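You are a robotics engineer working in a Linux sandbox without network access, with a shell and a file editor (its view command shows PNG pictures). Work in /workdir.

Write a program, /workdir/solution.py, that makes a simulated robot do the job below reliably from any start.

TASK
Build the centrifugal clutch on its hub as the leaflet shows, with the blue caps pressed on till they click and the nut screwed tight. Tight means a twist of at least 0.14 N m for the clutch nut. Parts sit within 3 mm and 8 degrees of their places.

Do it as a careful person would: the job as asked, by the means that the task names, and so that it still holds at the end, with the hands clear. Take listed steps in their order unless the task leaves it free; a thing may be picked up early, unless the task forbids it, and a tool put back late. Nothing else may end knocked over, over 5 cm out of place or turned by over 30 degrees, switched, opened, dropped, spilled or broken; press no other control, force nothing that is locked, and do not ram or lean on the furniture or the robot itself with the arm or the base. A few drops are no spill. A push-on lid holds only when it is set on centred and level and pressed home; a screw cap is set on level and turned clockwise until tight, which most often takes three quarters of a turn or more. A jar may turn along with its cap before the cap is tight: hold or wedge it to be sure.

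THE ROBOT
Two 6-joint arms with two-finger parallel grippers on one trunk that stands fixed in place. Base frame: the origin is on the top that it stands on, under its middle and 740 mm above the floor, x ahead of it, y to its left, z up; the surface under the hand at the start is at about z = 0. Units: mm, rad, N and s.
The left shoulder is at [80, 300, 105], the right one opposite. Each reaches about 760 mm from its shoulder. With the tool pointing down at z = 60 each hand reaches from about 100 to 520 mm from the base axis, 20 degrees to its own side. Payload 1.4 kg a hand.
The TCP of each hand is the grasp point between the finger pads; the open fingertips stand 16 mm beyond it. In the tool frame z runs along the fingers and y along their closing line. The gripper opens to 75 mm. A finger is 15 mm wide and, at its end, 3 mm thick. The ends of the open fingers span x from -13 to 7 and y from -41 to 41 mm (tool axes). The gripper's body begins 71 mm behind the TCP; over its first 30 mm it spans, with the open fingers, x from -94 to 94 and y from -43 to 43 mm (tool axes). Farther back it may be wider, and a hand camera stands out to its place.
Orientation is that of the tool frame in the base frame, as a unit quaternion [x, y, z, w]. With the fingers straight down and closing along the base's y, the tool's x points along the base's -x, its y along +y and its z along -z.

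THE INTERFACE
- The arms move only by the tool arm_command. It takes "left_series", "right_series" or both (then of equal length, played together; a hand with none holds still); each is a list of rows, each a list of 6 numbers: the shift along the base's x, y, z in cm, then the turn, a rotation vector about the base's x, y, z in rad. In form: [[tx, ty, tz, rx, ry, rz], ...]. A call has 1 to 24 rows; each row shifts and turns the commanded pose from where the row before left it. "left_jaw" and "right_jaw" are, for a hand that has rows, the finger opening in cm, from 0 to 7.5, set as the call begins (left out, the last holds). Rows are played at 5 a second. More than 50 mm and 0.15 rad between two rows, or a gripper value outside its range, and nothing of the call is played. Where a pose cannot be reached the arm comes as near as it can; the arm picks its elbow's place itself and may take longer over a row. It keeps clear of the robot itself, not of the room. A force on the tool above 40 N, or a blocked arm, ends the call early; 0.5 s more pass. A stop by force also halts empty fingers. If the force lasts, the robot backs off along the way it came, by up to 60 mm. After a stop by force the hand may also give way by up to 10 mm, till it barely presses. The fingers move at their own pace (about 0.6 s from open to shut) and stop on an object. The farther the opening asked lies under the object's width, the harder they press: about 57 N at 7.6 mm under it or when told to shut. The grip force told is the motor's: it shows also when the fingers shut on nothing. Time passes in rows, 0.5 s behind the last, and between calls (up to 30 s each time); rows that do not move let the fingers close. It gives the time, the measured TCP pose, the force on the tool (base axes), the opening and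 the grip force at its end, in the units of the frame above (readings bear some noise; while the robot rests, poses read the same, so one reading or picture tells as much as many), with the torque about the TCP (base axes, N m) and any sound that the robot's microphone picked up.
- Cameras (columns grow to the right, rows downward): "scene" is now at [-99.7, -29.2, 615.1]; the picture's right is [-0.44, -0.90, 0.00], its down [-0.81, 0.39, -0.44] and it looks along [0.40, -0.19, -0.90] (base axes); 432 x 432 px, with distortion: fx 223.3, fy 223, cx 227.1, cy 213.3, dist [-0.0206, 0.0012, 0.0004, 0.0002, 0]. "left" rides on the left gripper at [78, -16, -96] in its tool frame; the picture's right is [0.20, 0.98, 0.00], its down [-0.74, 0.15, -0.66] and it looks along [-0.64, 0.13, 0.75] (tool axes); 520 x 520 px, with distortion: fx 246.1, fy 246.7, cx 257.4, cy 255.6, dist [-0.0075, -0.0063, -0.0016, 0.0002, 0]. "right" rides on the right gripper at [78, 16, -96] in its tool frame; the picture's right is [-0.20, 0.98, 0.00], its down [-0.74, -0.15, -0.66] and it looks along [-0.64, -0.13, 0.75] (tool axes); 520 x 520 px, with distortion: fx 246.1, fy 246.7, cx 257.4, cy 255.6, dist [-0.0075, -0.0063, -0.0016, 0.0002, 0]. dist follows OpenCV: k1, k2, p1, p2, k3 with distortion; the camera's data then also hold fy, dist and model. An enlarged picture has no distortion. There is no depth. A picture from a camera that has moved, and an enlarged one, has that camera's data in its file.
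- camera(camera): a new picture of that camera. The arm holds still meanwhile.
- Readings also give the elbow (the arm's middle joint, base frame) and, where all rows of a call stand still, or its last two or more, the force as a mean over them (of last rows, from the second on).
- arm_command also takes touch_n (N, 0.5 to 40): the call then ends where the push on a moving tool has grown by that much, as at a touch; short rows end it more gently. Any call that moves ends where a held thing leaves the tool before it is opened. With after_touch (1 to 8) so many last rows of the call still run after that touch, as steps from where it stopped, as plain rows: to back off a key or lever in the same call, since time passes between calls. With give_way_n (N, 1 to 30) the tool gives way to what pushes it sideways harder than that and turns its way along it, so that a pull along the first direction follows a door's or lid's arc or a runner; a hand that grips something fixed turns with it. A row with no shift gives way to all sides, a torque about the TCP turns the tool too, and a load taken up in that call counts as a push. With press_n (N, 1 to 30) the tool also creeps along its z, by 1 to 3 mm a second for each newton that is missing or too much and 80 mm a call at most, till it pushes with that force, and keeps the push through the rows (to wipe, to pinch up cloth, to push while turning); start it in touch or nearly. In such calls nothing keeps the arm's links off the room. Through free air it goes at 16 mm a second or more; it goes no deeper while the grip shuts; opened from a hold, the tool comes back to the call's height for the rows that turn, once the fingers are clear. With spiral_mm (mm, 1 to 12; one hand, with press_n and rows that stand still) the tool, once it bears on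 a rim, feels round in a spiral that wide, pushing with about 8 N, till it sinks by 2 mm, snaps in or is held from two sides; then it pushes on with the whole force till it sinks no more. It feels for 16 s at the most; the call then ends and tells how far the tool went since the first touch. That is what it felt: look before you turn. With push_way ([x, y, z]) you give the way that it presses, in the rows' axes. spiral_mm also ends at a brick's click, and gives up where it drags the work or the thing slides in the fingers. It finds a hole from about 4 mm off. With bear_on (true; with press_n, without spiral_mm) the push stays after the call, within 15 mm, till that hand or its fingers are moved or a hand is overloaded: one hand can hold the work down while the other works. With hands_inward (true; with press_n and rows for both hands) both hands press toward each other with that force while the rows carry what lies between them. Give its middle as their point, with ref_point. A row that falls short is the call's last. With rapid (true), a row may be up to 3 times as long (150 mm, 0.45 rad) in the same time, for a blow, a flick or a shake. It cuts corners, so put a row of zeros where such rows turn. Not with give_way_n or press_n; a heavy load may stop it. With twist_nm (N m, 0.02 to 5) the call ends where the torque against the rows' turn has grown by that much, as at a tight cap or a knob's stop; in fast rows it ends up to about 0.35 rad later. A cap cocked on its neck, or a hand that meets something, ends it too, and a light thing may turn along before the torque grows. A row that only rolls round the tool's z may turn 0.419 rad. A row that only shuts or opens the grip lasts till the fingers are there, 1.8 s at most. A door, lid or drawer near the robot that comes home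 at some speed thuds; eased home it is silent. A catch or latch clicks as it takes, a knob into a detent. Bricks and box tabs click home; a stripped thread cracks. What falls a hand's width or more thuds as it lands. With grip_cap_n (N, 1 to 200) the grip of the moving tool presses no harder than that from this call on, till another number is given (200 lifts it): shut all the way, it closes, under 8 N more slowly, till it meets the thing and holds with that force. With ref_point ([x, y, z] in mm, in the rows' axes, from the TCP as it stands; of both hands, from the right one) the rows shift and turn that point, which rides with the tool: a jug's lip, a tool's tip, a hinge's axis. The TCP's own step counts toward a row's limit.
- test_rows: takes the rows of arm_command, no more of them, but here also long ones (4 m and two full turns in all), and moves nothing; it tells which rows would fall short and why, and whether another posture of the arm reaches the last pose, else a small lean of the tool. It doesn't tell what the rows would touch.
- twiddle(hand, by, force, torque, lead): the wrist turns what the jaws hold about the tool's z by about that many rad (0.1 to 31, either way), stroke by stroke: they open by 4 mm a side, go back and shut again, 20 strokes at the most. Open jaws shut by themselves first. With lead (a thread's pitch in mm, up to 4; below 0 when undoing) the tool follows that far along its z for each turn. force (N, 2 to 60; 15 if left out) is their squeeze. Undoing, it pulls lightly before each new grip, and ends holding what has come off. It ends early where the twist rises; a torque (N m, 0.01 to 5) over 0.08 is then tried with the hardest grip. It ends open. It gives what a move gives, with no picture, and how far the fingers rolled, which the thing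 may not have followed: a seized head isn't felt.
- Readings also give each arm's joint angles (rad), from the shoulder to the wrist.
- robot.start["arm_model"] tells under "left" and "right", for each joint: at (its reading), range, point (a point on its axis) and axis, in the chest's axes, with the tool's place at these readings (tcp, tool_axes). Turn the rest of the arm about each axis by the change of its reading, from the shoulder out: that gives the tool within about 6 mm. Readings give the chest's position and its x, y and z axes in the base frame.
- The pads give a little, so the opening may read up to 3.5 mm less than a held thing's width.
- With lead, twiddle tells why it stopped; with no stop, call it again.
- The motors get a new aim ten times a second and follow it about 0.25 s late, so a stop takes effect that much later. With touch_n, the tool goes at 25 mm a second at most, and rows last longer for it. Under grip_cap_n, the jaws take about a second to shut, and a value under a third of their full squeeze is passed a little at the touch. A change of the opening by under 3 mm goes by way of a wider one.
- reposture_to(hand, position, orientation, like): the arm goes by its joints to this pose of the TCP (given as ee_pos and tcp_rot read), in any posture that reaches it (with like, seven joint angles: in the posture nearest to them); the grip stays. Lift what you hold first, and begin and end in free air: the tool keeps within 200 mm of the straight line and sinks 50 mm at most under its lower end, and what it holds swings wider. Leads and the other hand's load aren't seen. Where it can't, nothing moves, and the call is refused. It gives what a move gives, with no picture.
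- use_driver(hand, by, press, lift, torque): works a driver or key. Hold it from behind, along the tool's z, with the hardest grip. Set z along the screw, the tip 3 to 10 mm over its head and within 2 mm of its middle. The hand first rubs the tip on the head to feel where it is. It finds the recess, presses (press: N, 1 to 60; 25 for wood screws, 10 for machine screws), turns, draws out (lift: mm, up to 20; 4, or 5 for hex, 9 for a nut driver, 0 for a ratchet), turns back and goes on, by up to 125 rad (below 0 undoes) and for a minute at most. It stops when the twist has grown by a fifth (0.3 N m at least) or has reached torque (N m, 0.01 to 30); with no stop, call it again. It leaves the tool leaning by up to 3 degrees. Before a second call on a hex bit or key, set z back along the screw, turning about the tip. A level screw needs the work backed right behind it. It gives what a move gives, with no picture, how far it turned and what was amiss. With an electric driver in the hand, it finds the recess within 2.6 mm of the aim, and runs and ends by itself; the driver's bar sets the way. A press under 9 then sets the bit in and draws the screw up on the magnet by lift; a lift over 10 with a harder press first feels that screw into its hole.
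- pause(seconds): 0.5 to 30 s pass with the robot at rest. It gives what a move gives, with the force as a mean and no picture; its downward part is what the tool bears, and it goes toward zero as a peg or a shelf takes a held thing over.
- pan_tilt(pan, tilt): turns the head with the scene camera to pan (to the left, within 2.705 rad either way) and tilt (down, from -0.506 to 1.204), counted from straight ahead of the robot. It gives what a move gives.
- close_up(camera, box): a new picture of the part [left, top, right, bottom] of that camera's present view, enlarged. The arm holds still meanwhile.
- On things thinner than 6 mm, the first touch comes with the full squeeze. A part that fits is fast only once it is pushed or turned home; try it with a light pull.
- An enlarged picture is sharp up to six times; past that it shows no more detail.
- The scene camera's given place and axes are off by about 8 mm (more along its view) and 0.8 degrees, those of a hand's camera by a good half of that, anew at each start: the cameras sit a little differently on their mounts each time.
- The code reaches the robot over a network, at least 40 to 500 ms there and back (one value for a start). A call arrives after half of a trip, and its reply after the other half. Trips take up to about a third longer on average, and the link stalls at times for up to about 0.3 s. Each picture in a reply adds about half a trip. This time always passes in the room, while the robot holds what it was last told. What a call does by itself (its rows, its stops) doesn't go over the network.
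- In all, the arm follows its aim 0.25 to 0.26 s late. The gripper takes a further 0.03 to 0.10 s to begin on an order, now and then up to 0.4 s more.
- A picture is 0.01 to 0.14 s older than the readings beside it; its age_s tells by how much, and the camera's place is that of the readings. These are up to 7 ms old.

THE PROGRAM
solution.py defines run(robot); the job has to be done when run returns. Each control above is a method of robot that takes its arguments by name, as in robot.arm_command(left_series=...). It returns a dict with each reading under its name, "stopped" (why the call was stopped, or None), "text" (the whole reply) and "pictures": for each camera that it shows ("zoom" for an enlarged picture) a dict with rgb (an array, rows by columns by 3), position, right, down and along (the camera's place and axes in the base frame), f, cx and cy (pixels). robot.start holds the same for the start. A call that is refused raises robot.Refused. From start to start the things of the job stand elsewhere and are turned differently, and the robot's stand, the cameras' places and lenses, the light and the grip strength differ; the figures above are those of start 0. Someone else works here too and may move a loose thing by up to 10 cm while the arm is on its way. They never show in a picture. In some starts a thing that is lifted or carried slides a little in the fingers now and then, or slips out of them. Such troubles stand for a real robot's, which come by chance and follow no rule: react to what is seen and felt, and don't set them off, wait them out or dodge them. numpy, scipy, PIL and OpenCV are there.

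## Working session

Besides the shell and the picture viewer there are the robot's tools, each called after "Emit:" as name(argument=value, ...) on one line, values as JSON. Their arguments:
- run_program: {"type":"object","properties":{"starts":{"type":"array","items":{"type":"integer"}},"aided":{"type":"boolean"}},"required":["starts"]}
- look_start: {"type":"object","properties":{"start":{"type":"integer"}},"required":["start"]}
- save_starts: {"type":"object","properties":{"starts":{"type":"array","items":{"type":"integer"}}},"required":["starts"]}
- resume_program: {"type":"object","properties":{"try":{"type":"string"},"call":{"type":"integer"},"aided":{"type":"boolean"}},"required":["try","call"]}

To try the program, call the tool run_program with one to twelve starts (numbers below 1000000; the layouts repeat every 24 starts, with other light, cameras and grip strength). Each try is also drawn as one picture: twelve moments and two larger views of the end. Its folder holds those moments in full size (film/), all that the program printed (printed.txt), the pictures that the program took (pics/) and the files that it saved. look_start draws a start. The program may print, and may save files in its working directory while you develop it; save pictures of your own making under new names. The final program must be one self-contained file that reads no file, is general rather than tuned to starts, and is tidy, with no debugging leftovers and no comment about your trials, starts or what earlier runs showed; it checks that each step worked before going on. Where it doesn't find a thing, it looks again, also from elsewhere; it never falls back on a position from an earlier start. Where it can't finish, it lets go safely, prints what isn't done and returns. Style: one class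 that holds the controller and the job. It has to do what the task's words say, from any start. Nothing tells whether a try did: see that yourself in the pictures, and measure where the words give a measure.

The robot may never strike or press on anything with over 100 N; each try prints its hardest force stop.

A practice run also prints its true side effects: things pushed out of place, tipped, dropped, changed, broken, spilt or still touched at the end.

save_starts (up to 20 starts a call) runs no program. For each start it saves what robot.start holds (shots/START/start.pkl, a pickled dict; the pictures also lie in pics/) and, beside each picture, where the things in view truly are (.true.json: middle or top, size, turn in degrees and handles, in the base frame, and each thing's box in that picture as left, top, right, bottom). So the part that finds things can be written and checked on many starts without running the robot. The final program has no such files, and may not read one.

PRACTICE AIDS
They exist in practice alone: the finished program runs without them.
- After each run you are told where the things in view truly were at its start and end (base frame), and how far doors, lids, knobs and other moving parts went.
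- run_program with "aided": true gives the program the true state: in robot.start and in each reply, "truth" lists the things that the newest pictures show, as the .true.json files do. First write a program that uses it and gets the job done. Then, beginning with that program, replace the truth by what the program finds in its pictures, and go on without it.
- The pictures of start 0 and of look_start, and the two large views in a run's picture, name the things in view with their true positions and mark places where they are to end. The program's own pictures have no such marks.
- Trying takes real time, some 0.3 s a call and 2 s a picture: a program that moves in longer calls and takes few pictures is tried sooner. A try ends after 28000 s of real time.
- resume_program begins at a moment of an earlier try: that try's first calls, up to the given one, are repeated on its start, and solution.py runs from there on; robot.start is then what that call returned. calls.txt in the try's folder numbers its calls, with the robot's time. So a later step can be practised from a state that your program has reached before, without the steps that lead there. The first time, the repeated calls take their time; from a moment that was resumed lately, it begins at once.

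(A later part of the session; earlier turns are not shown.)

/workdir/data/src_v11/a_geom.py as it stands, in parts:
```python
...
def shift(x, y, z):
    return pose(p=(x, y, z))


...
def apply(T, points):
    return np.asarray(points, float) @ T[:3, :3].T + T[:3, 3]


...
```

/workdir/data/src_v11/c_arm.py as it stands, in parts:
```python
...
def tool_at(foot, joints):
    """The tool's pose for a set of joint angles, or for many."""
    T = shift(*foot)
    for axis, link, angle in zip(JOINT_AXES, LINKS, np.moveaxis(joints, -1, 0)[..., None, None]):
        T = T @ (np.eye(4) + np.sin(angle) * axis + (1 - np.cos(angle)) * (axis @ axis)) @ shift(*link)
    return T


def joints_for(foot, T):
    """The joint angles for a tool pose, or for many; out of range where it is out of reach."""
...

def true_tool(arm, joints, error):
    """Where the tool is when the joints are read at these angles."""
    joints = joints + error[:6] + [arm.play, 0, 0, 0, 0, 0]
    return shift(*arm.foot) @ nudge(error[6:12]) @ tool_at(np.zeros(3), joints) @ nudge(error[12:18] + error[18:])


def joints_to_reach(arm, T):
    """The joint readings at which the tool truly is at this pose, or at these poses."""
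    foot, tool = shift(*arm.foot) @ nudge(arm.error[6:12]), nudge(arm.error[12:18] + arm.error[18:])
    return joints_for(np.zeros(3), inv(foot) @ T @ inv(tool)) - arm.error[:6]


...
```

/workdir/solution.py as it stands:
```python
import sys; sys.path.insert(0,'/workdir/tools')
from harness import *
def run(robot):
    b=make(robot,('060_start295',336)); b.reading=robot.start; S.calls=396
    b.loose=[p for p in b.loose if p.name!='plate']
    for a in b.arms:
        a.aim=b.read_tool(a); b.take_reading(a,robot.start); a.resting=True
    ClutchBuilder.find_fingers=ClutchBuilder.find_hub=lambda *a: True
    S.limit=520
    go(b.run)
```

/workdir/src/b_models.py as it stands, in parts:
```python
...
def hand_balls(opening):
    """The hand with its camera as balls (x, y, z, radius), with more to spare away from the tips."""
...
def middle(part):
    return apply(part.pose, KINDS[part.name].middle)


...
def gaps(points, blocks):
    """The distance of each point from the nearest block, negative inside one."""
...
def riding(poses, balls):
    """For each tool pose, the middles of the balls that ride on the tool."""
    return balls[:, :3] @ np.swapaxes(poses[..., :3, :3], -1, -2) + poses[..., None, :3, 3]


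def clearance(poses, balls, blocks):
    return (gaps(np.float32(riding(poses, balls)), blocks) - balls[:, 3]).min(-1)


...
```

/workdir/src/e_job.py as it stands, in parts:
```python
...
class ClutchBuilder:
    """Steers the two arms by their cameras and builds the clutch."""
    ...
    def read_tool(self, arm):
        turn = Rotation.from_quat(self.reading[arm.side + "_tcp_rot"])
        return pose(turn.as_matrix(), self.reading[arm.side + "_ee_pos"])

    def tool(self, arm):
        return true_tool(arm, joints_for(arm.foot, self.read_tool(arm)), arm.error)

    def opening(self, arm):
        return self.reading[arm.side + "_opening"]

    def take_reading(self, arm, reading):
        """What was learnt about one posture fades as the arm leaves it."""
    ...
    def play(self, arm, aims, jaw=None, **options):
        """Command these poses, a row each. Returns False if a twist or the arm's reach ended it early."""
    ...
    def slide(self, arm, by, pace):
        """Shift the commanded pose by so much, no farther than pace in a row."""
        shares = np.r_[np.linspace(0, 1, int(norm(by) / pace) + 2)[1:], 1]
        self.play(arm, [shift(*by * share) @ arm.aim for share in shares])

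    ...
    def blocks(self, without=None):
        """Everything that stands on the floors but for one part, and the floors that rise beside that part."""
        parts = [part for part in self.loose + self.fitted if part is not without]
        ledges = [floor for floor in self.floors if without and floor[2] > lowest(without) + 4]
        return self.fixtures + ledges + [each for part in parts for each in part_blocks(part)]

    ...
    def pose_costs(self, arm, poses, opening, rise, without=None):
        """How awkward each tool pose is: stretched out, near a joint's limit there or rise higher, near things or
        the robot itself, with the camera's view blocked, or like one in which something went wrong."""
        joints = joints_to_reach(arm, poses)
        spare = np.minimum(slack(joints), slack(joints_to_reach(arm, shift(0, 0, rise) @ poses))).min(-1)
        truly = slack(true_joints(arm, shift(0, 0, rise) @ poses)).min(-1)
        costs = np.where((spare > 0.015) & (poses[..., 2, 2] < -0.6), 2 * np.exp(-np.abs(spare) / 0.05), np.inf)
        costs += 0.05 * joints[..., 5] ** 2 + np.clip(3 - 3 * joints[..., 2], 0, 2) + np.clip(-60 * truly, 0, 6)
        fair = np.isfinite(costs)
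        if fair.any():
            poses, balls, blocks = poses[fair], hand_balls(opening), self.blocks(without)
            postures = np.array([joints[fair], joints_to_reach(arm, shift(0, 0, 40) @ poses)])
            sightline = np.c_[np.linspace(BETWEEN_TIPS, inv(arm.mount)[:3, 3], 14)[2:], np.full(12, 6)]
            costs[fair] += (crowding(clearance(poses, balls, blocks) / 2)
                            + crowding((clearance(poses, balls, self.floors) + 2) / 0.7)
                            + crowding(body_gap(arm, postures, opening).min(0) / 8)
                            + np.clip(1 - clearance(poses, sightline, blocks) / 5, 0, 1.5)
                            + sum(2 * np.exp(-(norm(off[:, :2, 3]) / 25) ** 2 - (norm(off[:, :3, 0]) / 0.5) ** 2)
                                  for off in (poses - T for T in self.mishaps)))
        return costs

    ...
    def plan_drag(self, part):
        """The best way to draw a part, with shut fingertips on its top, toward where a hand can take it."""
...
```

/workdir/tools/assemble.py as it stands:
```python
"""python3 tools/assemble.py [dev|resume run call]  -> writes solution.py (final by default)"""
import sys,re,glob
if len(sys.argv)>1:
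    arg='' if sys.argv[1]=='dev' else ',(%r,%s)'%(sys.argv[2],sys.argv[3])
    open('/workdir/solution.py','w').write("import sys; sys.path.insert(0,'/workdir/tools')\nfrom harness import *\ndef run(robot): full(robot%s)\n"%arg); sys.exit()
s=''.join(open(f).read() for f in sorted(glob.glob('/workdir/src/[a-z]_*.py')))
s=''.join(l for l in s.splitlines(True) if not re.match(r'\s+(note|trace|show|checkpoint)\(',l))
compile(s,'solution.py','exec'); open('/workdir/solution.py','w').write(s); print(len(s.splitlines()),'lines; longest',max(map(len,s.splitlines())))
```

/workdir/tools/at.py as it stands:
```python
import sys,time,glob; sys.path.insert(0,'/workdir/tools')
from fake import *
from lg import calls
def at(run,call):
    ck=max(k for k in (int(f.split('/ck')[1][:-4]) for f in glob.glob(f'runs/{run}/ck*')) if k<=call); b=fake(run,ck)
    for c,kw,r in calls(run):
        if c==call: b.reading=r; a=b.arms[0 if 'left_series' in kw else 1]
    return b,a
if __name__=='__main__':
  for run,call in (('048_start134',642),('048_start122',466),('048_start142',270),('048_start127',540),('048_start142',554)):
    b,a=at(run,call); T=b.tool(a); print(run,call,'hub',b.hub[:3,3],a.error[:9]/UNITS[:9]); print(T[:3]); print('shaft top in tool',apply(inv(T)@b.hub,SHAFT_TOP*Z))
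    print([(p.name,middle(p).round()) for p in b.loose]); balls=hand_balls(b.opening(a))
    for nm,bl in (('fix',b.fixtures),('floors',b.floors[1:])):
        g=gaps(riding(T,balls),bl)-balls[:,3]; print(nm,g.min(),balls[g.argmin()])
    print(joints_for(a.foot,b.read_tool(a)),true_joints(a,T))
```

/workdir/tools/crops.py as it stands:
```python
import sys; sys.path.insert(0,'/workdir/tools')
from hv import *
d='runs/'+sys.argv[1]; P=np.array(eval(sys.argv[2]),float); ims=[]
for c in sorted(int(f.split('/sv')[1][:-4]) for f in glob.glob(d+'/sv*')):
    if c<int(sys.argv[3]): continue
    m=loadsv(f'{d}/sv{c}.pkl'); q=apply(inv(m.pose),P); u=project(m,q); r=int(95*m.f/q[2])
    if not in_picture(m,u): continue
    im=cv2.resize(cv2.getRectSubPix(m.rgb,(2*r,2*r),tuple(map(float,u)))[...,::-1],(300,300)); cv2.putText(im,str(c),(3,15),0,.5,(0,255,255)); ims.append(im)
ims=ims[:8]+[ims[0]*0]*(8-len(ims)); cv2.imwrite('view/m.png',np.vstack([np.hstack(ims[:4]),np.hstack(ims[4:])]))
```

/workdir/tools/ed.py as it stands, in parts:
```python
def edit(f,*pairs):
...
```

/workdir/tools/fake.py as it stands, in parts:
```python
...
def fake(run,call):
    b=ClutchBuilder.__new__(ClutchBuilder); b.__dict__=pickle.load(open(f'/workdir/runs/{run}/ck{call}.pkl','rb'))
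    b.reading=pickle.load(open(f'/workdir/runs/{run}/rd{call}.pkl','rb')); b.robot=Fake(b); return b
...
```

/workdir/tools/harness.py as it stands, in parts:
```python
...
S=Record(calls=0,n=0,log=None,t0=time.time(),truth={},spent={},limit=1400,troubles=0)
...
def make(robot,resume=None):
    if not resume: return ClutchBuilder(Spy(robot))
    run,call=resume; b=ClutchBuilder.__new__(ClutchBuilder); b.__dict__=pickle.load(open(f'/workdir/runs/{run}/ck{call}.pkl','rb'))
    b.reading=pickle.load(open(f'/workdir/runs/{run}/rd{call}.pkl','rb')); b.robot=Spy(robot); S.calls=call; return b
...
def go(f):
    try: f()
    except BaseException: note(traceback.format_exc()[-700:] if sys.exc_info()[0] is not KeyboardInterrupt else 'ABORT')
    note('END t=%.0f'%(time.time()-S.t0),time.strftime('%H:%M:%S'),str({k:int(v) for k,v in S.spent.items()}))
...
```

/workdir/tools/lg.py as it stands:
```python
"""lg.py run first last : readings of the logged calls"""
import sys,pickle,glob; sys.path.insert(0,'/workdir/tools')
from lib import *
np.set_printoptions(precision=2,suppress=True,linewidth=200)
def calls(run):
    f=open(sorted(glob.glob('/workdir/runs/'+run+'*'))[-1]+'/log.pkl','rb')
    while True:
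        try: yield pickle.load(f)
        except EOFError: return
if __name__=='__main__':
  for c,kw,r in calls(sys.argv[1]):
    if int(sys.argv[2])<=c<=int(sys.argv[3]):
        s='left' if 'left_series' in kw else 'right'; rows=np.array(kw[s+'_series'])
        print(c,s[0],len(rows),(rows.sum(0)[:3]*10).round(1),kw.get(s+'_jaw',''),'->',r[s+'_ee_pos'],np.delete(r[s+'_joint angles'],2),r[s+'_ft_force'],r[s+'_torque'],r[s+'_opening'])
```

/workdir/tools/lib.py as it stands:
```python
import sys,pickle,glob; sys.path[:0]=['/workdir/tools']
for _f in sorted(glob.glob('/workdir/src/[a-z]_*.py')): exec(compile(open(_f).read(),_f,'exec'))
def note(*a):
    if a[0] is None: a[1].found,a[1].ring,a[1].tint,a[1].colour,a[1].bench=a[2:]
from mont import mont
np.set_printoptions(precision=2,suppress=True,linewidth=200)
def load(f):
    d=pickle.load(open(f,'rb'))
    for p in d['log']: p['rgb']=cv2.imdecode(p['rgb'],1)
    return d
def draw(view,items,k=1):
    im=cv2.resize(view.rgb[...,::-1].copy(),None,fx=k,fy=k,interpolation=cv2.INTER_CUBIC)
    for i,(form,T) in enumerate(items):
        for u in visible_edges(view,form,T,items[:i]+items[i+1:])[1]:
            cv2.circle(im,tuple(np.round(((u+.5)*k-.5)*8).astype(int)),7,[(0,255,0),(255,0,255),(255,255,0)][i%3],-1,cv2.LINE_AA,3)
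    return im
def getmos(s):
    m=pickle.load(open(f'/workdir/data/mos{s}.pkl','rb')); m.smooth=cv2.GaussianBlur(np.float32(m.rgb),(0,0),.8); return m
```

Emit:
resume_program(try="063_start295", call=396)

```text
start 295: the program ran to its end; ended at 763 s after 124 calls; force stops 0; side effects: cl plate is still touched; picture: runs/064_start295/film.png
truly, at the start (base frame, mm): rubber damper middle [343.0, 192.0, 16.0], turned -172.0 degrees; clutch shoe middle [167.0, -109.0, 8.0], turned -148.0 degrees; clutch shoe middle [446.0, -37.0, 8.0], turned 164.0 degrees; clutch shoe middle [405.0, -194.0, 8.0], turned 31.0 degrees; side plate middle [186.0, -397.0, 6.0], turned 7.0 degrees; needle bearing middle [448.0, 123.0, 24.0], turned 12.0 degrees; sprocket drum middle [532.0, -397.0, 24.0], turned 85.0 degrees; thrust washer middle [342.0, 108.0, 11.0], turned -76.0 degrees; blue retaining cap middle [471.0, -183.0, 5.0], turned 116.0 degrees; clutch nut middle [63.0, 165.0, 8.0], turned -70.0 degrees; hand cleaner tin middle [665.0, 320.0, 50.0], turned -100.0 degrees; clutch leaflet middle [616.0, -67.0, 133.0], turned -88.0 degrees; rusty recoil spring middle [570.0, 570.0, 7.0], turned -90.0 degrees; scrap tray middle [170.0, 565.0, 14.0], turned -90.0 degrees; gasket set carton middle [675.0, -580.0, 55.0], turned -94.0 degrees; cylinder head middle [445.0, -705.0, 12.0], turned -90.0 degrees
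truly, at the end (base frame, mm): bronze pivot bush middle [337.0, -54.0, 47.0], turned -62.0 degrees; rubber damper middle [301.0, -43.0, 46.0], turned -165.0 degrees; clutch shoe middle [280.0, -93.0, 47.0], turned 152.0 degrees; clutch shoe middle [336.0, -99.0, 47.0], turned -91.0 degrees; bronze pivot bush middle [319.0, -117.0, 47.0], turned 135.0 degrees; clutch shoe middle [313.0, -48.0, 47.0], turned 29.0 degrees; side plate middle [318.0, -85.0, 154.0], turned -18.0 degrees; needle bearing middle [448.0, 123.0, 24.0], turned 12.0 degrees; sprocket drum middle [532.0, -397.0, 24.0], turned 85.0 degrees; thrust washer middle [342.0, 108.0, 11.0], turned -76.0 degrees; blue retaining cap middle [393.0, 42.0, 5.0], turned 43.0 degrees; blue retaining cap middle [471.0, -183.0, 5.0], turned 116.0 degrees; clutch nut middle [63.0, 165.0, 8.0], turned -70.0 degrees; clutch leaflet middle [616.0, -67.0, 133.0], turned -88.0 degrees
Trying again: the plate is not where it was seen.
Trying again: the plate is not where it was seen.
Trying again: the plate is not where it was seen.
```

```bash
cd /workdir && cp data/solution_v11.py solution.py; grep -v -E " lag |test_rows every" runs/064_start295/trace.txt | cut -c1-130 | head -24
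```

```text
396 CK t=46 clock 530.20
412 SURVEY 7 nut 0.61
418 SURVEY 7 nut 0.61
425 SURVEY 8 plate 0.85h nut 0.61 ~plate 0.45h
425 PLAN plate 2.15 2.15
428 sight 5.3 0.31 0.85 [-2.5 5.3 25.8 0.9 -3.0 -1.2]
428 TROUBLE the plate is not where it was seen
447 SURVEY 7 nut 0.62
453 SURVEY 7 nut 0.62
460 SURVEY 8 plate 0.85h nut 0.62 ~plate 0.46h
460 PLAN plate 2.18 2.18
462 sight 5.3 0.34 0.93 [3.6 -1.1 26.9 -1.6 -5.9 2.7]
462 TROUBLE the plate is not where it was seen
481 SURVEY 7 nut 0.64
487 SURVEY 7 nut 0.64
494 SURVEY 8 plate 0.72h nut 0.64 ~plate 0.45h
494 PLAN plate 1.96 1.96
496 sight 5.1 0.37 0.88 [2.8 1.4 26.4 8.9 3.3 -46.1]
496 TROUBLE the plate is not where it was seen
515 SURVEY 7 nut 0.62
521 ABORT
521 END t=397 07:31:19 {'camera': 11, 'close_up': 51, 'arm_command': 122, 'test_rows': 9}
```

```bash
cd /workdir && python3 tools/crops.py 064_start295 305,-85,110 400; python3 tools/lg.py 064_start295 516 521 | cut -c1-170
```

```text
516 r 22 [ -19.1  211.  -360. ]  -> [318.6, -90.4, 165.5] [0.49 0.17 1.5  1.47 1.45 1.86] [-0.6, -0.4, -1.3] [-0.01, 0.01, 0.01] 47.6
```

View /workdir/view/m.png

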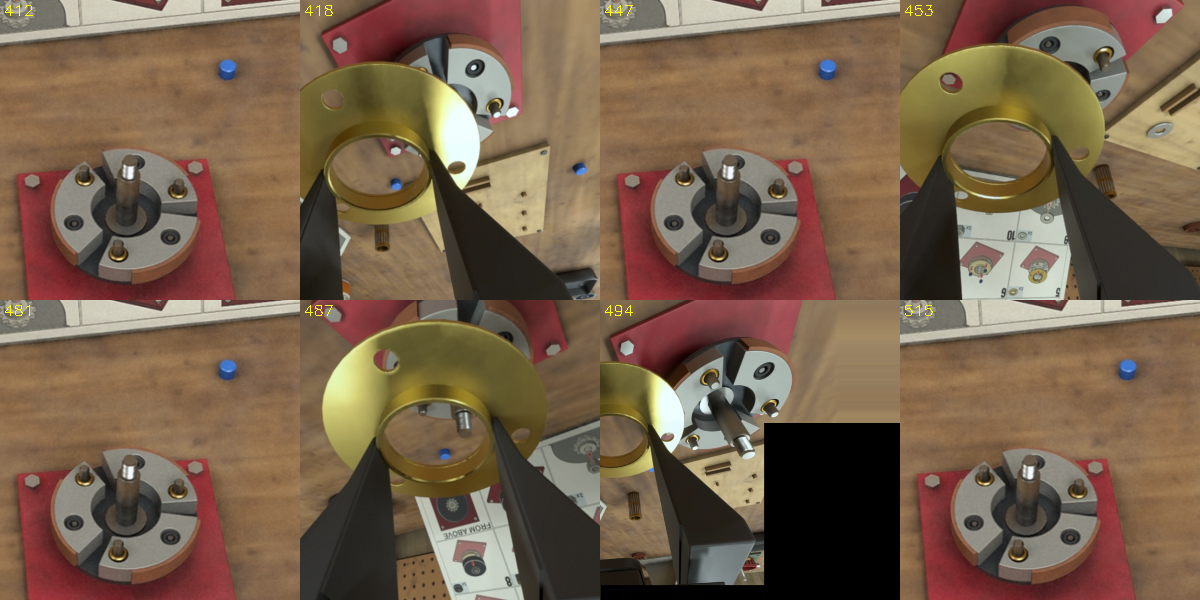

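```bash
cd /workdir && cat > solution.py <<'E'
import sys; sys.path.insert(0,'/workdir/tools')
from harness import *
def run(robot):
    b=make(robot,('060_start295',336)); b.reading=robot.start; S.calls=391
    b.loose=[p for p in b.loose if p.name!='plate']
    for a in b.arms:
        a.aim=b.read_tool(a); b.take_reading(a,robot.start)
    b.arms[0].resting=True; a=b.arms[1]
    b.slide(a,np.array([-8,-3,-30.]),8); b.play(a,[a.aim]*3,jaw=65); b.unsure=True
    ClutchBuilder.find_fingers=ClutchBuilder.find_hub=lambda *a: True
    S.limit=480
    go(b.run)
E
```

```text
(no output)
```

Emit:
resume_program(try="063_start295", call=391)

```text
start 295: the program ran to its end; ended at 667 s after 89 calls; force stops 0; side effects: none; picture: runs/065_start295/film.png
truly, at the start (base frame, mm): rubber damper middle [343.0, 192.0, 16.0], turned -172.0 degrees; clutch shoe middle [167.0, -109.0, 8.0], turned -148.0 degrees; clutch shoe middle [446.0, -37.0, 8.0], turned 164.0 degrees; clutch shoe middle [405.0, -194.0, 8.0], turned 31.0 degrees; side plate middle [186.0, -397.0, 6.0], turned 7.0 degrees; needle bearing middle [448.0, 123.0, 24.0], turned 12.0 degrees; sprocket drum middle [532.0, -397.0, 24.0], turned 85.0 degrees; thrust washer middle [342.0, 108.0, 11.0], turned -76.0 degrees; blue retaining cap middle [471.0, -183.0, 5.0], turned 116.0 degrees; clutch nut middle [63.0, 165.0, 8.0], turned -70.0 degrees; hand cleaner tin middle [665.0, 320.0, 50.0], turned -100.0 degrees; clutch leaflet middle [616.0, -67.0, 133.0], turned -88.0 degrees; rusty recoil spring middle [570.0, 570.0, 7.0], turned -90.0 degrees; scrap tray middle [170.0, 565.0, 14.0], turned -90.0 degrees; gasket set carton middle [675.0, -580.0, 55.0], turned -94.0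 degrees; cylinder head middle [445.0, -705.0, 12.0], turned -90.0 degrees
truly, at the end (base frame, mm): clutch shoe middle [280.0, -93.0, 47.0], turned 151.0 degrees; bronze pivot bush middle [274.0, -70.0, 47.0], turned -74.0 degrees; clutch shoe middle [336.0, -99.0, 47.0], turned -91.0 degrees; clutch shoe middle [313.0, -48.0, 47.0], turned 29.0 degrees; side plate middle [310.0, -80.0, 61.0], turned 150.0 degrees; needle bearing middle [448.0, 123.0, 24.0], turned 12.0 degrees; sprocket drum middle [532.0, -397.0, 24.0], turned 85.0 degrees; thrust washer middle [342.0, 108.0, 11.0], turned -76.0 degrees; blue retaining cap middle [393.0, 42.0, 5.0], turned 43.0 degrees; blue retaining cap middle [471.0, -183.0, 5.0], turned 116.0 degrees; clutch nut middle [63.0, 165.0, 8.0], turned -70.0 degrees; clutch leaflet middle [616.0, -67.0, 133.0], turned -88.0 degrees
Trying again: the plate is not between the fingers.
```

```bash
cd /workdir && cp data/solution_v11.py solution.py; grep -v -E " lag |test_rows every" runs/065_start295/trace.txt | cut -c1-130 | head -24
```

```text
395 CK t=35 clock 526.70
412 SURVEY 7 nut 0.61
418 SURVEY 8 plate 0.72h nut 0.61
418 PLAN plate 2.02 2.02
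420 sight 5.1 0.81 0.91 [-0.3 0.3 -0.2 -0.1 0.2 -0.1]
422 sight 1.5 0.84 0.82 [-0.1 0.2 -0.1 0.0 -0.1 0.1]
426 pick plate [-0.5 0.9 -0.6 -0.4 -0.3 0.4]
427 grip 46.50 40.20
432 TROUBLE the plate is not between the fingers
451 SURVEY 7 nut 0.60
457 SURVEY 8 plate 0.76h nut 0.60
457 PLAN plate 2.37 2.37
459 sight 5.1 0.81 0.91 [0.1 2.1 0.2 0.5 -0.1 0.1]
461 sight 1.4 0.81 0.88 [-0.4 0.0 0.1 0.0 0.0 -0.1]
462 pick plate [-0.7 0.1 0.3 0.0 0.1 0.0]
463 grip 46.50 40.60
465 load 0.78 0.90 [0.4 0.9 -0.2 0.1 0.0 -0.0]
467 load 0.82 0.90 [-0.0 -0.0 -0.0 -0.0 -0.1 -0.1]
468 sight 1.2 0.68 0.36 [-0.3 0.7 0.1 0.1 -0.1 0.3]
470 load 0.80 0.90 [-0.0 -0.1 -0.0 0.0 0.0 0.1]
471 sight 0.8 0.73 0.37 [0.4 0.4 -0.1 -0.1 -0.6 -0.2]
473 settled [0.2 -0.3 0.8 0.0 -0.2 0.4]
474 lowered 61.90 66.05 [2.3 2.6 5.6] 46.50
475 lowered 61.90 56.55 [0.8 1.6 -0.3] 46.50
```

```bash
cd /workdir && cp -r src data/src_v12; grep -v -E " lag " runs/060_start311/trace.txt | awk '$1>=295 && $1<330' | cut -c1-420; python3 tools/lg.py 060_start311 296 303 | cut -c1-170; python3 - <<'E'
import sys; sys.path.insert(0,'/workdir/tools')
from at import *
b,a=at('060_start311',301); T=b.tool(a); print('hub',b.hub[:3,3]); print(T[:3]); j=joints_for(a.foot,b.read_tool(a)); print(j,a.error[:9]/UNITS[:9])
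print([tool_at(a.foot,j[:k])[:3,3].round() for k in range(1,7)])
print([(p.name,middle(p).round()) for p in b.loose]); balls=hand_balls(b.opening(a))
print('shaft top in tool',apply(inv(T)@b.hub,SHAFT_TOP*Z))
for nm,bl in (('fix',b.fixtures),('floors',b.floors),('all',b.blocks())):
    g=gaps(riding(T,balls[-20:]),bl)-balls[-20:,3]; print(nm,g.min(),balls[-20:][g.argmin()])
E
```

```text
295 sight 2.5 0.87 0.89 [0.8 -0.9 -0.3 -0.7 0.0 0.8]
295 INSPECT shoe [-0.4 0.6 -0.6] 0.74
295 CK t=507 clock 378.90
295 PLAN shoe inf inf
296 TEXT test_rows every row is in reach
299 sight 5.2 0.84 0.90 [0.2 1.7 1.4 0.8 -0.5 0.3]
300 DRAG [-0.8 -0.5 -0.6 0.2 -0.0 0.2] [65.0 -37.5 0.0]
301 TEXT arm_command the right forearm leant on something, up to 23 N | stopped in row 9 (right hand): the arm was blocked (forearm on something outside); the commanded pose is now the measured one
301 TROUBLE the right arm was stopped: stopped in row 9 (right hand): the arm was blocked (forearm on something outside); the commanded pose is now the measured one
304 TEXT test_rows every row is in reach
321 SURVEY 9 bearing 0.76T plate 0.58
321 PLAN shoe inf inf
322 TEXT test_rows every row is in reach
324 sight 5.1 0.90 0.91 [2.3 2.1 0.6 0.5 -0.7 -0.3]
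325 DRAG [0.8 0.3 -0.2 -0.4 0.1 0.2] [75.0 0.0 0.0]
297 r 24 [-114.2 -104.2    2.7] 4.0 -> [159.6, -249.8, 98.7] [ 0.58 -0.14  2.16  1.53  1.87  1.03] [-0.7, 0.4, 2.6] [-0.03, 0.0, -0.04] 40.0
298 r 4 [ -0.4   0.2 -39.2] 4.0 -> [159.6, -249.2, 59.4] [0.57 0.09 2.21 1.43 1.86 1.02] [0.4, 0.8, 0.3] [-0.02, -0.02, -0.01] 40.0
300 r 3 [ -3.3   0.4 -22.9] 0.1 -> [157.0, -249.0, 37.2] [0.58 0.13 2.27 1.33 1.85 1.02] [0.0, -0.4, 0.3] [-0.04, 0.02, 0.02] 0.0
301 r 16 [ 64.4 -35.8 -16.6]  -> [156.5, -270.5, 40.9] [0.51 0.19 2.26 1.37 1.9  0.92] [-0.1, 1.3, 0.7] [-0.04, 0.04, 0.0] 0.0
302 r 1 [ 0. -0.  0.]  -> [157.7, -269.8, 39.5] [0.51 0.19 2.26 1.36 1.9  0.92] [-0.5, 0.2, 0.3] [-0.03, 0.05, 0.01] 0.0
303 r 5 [ 1.2  0.6 28.7]  -> [160.6, -268.0, 64.4] [0.51 0.13 2.21 1.46 1.9  0.92] [0.5, -0.5, -0.8] [0.01, -0.02, 0.0] 0.0
hub [ 303.04 -141.03    0.  ]
[[  -0.92    0.16   -0.35  142.84]
 [   0.34    0.76   -0.55 -277.08]
 [   0.18   -0.63   -0.75   37.86]]
[0.51 0.19 2.26 1.37 0.33 0.92] [ -0.64   0.7    0.34  -2.27  -0.72  -1.42 -16.45  -9.57   1.53]
[array([  77., -290.,  105.]), array([ 122., -266.,  364.]), array([ 298., -167.,  212.]), array([ 257., -190.,  155.]), array([ 257., -190.,  155.]), array([ 156., -271.,   41.])]
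[('shoe', array([ 144., -264.,    8.])), ('cap', array([467.,  29.,   5.])), ('drum', array([ 422., -535.,   24.])), ('nut', array([441., 229.,   8.])), ('washer', array([288.,  66.,  15.])), ('cap', array([ 175., -145.,    5.])), ('bearing', array([279., 231.,  12.])), ('cap', array([ 171., -100.,    5.])), ('plate', array([ 122., -472.,    5.]))]
shaft top in tool [ -89.22   86.83 -181.76]
fix 29.53649314695693 [ -90.     46.   -100.      4.59]
floors 27.37387418806801 [-90.   46.  -62.    3.8]
all 27.77562990276158 [ -90.     46.   -100.      4.59]
```

```bash
cd /workdir && cat > tools/wr.py <<'E'
import sys,glob,os; sys.path.insert(0,'/workdir/tools')
from at import *
out=[]
for d in sorted(glob.glob('/workdir/runs/0[456]*')):
    cks=sorted(int(f.split('/ck')[1][:-4]) for f in glob.glob(d+'/ck*'))
    if not os.path.exists(d+'/log.pkl') or os.path.basename(d)<'052' or not cks: continue
    run=os.path.basename(d); b=fake(run,cks[-1]); G=[]
    for c,kw,r in calls(run):
        a=b.arms[0 if 'left_series' in kw else 1]; b.reading=r; j=joints_for(a.foot,b.read_tool(a))
        m=(tool_at(a.foot+a.error[6:9],j[:4]+a.error[:4])@shift(-68,0,0))[:3,3]
        G.append((gaps(m[None],b.fixtures)[0]-34,c,m.round(),j[1:4].sum()/DEG))
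    out.append((*min(G,key=lambda g:g[0]),run))
for o in sorted(out,key=lambda o:o[0])[:10]: print('%.0f'%o[0],o[1],o[2],'%.0f'%o[3],o[4])
print(len(out))
E
python3 tools/wr.py
```

```text
-16 440 [542. 216.  94.] 201 060_start276
-13 484 [525. 172. 135.] 189 062_start321
-12 300 [ 282. -158.  125.] 214 060_start311
-8 332 [577. 272. 178.] 177 054_start241
-2 227 [515.  64. 183.] 183 052_start155
-0 300 [532.  66. 184.] 182 054_start251
1 89 [534. 109. 187.] 178 053_start225
2 86 [540. 101. 188.] 178 054_start249
2 100 [542.  89. 188.] 178 052_start153
4 84 [531.  88. 190.] 178 060_start297
53
```

```bash
cd /workdir && python3 - <<'E'
import sys; sys.path.insert(0,'tools')
from ed import edit
edit('src/c_arm.py','''def true_tool(arm, joints, error):''','''def wrist_gap(arm, joints, blocks):
    """The same for the motor that stands out from the wrist, and the nearest of these blocks."""
    motors = tool_at(arm.foot + arm.error[6:9], joints[..., :4] + arm.error[:4]) @ shift(-68, 0, 0)
    return gaps(motors[..., :3, 3], blocks) - 34


def true_tool(arm, joints, error):''')
edit('src/e_job.py','''                            + np.clip(1 - clearance(poses, sightline''','''                            + np.clip(2 - wrist_gap(arm, joints[fair], blocks) / 3, 0, 8)
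                            + np.clip(1 - clearance(poses, sightline''')
E
python3 - <<'E'
import sys; sys.path.insert(0,'/workdir/tools')
from at import *
b=fake('060_start311',295); p=b.plan_drag([q for q in b.loose if q.name=='shoe'][0]); j=joints_to_reach(p.arm,np.array([p.touch,shift(*p.way)@p.touch]))
print(p.cost,p.arm.side,p.way,j,wrist_gap(p.arm,j,b.fixtures))
E
timeout 560 python3 tools/plantest.py 2>&1 | cut -c1-230 | tail -26
```

```text
1.0815685631339602 right [ 64.95 -37.5    0.  ] [[0.43 0.21 2.24 1.32 0.17 0.85]
 [0.22 0.36 2.03 1.34 0.29 0.66]] [36.81 39.94]
1 hub 317,73 stroke 44/0: l l l l l l l l r r l l l bearing l 4.2 r l l 5s
0 hub 312,-136 stroke 0/44: r l r r r r r r shoe r 4.8 r r r r r r washer0>0 relay l 4.9<5.4 r r 11s
3 hub 304,169 stroke 44/0: l l l l l damper l 5.8 l l l l l l l l r l l 6s
2 hub 267,-82 stroke 19/44: l l bush90>0 relay l 2.7<inf r r r r l r shoe r 4.6 r r l l r r l r 13s
5 hub 295,-24 stroke 44/44: l l bush0>0 relay l 4.3<5.1 r r l r l l l r r l l r r l nut0>0 relay l 2.4<inf r 6s
6 hub 307,-132 stroke 0/45: r l l r r r r r r r r l cap0>0 relay l 2.6<4.1 r bearing r 4.8 r r r 6s
7 hub 307,-73 stroke 0/44: l bush90>0 relay r 2.7<inf r bush90>0 relay l 6.5<inf r l r l l r r r r r r bearing l 5.2 r r nut0>0 relay l 6.3<inf r 13s
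8 hub 324,-78 stroke 0/44: r r r l l damper0>0 relay r 4.2<4.4 r r r shoe0>0 relay r 5.2<inf r r r l r r r r nut0>0 relay l 2.4<inf r 12s
10 hub 310,-136 stroke 0/45: r r r r r r r r r r r r cap90>0 relay l 5.0<inf r r r r r 7s
9 hub 302,79 stroke 44/0: l l l l l damper90>90 relay l 9.6<inf damper90>0 relay r 3.1<inf l l r l r l l cap180>90 relay l 7.0<inf cap90>0 relay r 3.5<inf l l r l nut0>0 relay l 5.7<10.3 l 19s
11 hub 294,68 stroke 44/14: l r l l l damper l 6.2 l r shoe l 4.3 r l l l l r l l 12s
13 hub 315,-75 stroke 0/44: r r l r r r r r r r l l l r r washer l 4.9 r 6s
14 hub 271,313 stroke 45/0: l l l l l l l l shoe0>0 relay l 5.8<6.1 l l l l l l l l l 13s
12 hub 310,70 stroke 44/0: l l bush90>0 relay l 5.2<inf r l l l l l shoe0>0 relay r 4.2<inf l l l l cap180>90 relay r 8.2<inf cap90>0 relay l 3.5<inf r l r l l 26s
15 hub 313,-27 stroke 41/44: l l l l r l l r shoe0>0 relay r 4.9<inf l r r l r r r l r 14s
17 hub 319,-134 stroke 0/44: r l l r r damper90>0 relay r 3.4<inf r r r r r r l r r r r r 10s
16 hub 314,-146 stroke 0/44: r l l r r l r shoe r 4.0 shoe r 4.1 r r l cap0>0 relay l 2.8<5.5 r r r r r 21s
18 hub 305,151 stroke 44/0: l l l l l l l l l l l l l l l l l 5s
20 hub 315,-33 stroke 37/44: r l l r l l l r l r r l r bearing r 4.4 r r r 5s
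21 hub 321,-122 stroke 0/45: r r r r r r r r r r r l r bearing0>0 relay l 5.1<7.1 r r r nut0>0 relay l 2.5<inf r 6s
19 hub 313,-42 stroke 31/44: l l bush90>0 relay l 4.0<inf r l r damper90>90 relay l 7.6<inf damper90>0 relay l 3.7<inf r l r r r r l l r r l r 16s
22 hub 319,-128 stroke 0/44: r r r r l l r shoe r 4.8 shoe0>0 relay r 7.8<inf r r r r r r r r r 17s
23 hub 314,-131 stroke 0/45: r l l r r damper90>0 relay r 7.5<inf r r r shoe0>0 relay l 13.1<inf r r r r r bearing0>0 relay l 5.0<7.1 r r r nut0>0 relay l 2.4<inf r 15s
```

```bash
cd /workdir && python3 tools/assemble.py && rm -rf data/src_v12 && cp -r src data/src_v12 && cp solution.py data/solution_v12.py && python3 -m py_compile solution.py && wc -l solution.py && awk 'length>120' solution.py | wc -l; grep -n -E "note\(|trace\(|show\(|checkpoint|open\(|pickle" solution.py; diff data/solution_v11.py solution.py | grep -c '^[<>]'; sed -n 1,30p solution.py
```

```text
1947 lines; longest 120
1947 solution.py
0
71
"""Build a centrifugal clutch on its hub with a two-armed robot.

The arms are soft and their readings are a few millimetres and degrees off, so
every grasp and every fit is steered by the hand's own camera: edge models of
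the hub, the parts and the fingertips are fitted to enlarged pictures.
Lengths are in mm, angles in rad, and a pose is a 4 x 4 matrix.
"""
from itertools import islice, product
from types import SimpleNamespace as Record

import cv2
import numpy as np
from scipy.spatial import ConvexHull
from scipy.spatial.distance import cdist
from scipy.spatial.transform import Rotation

DEG = np.pi / 180
X, Y, Z = np.eye(3)


# ---------------------------------------------------------------- poses

def norm(v):
    return np.linalg.norm(v, axis=-1)


def unit(v):
    return v / np.maximum(norm(v), 1e-9)[..., None]
```

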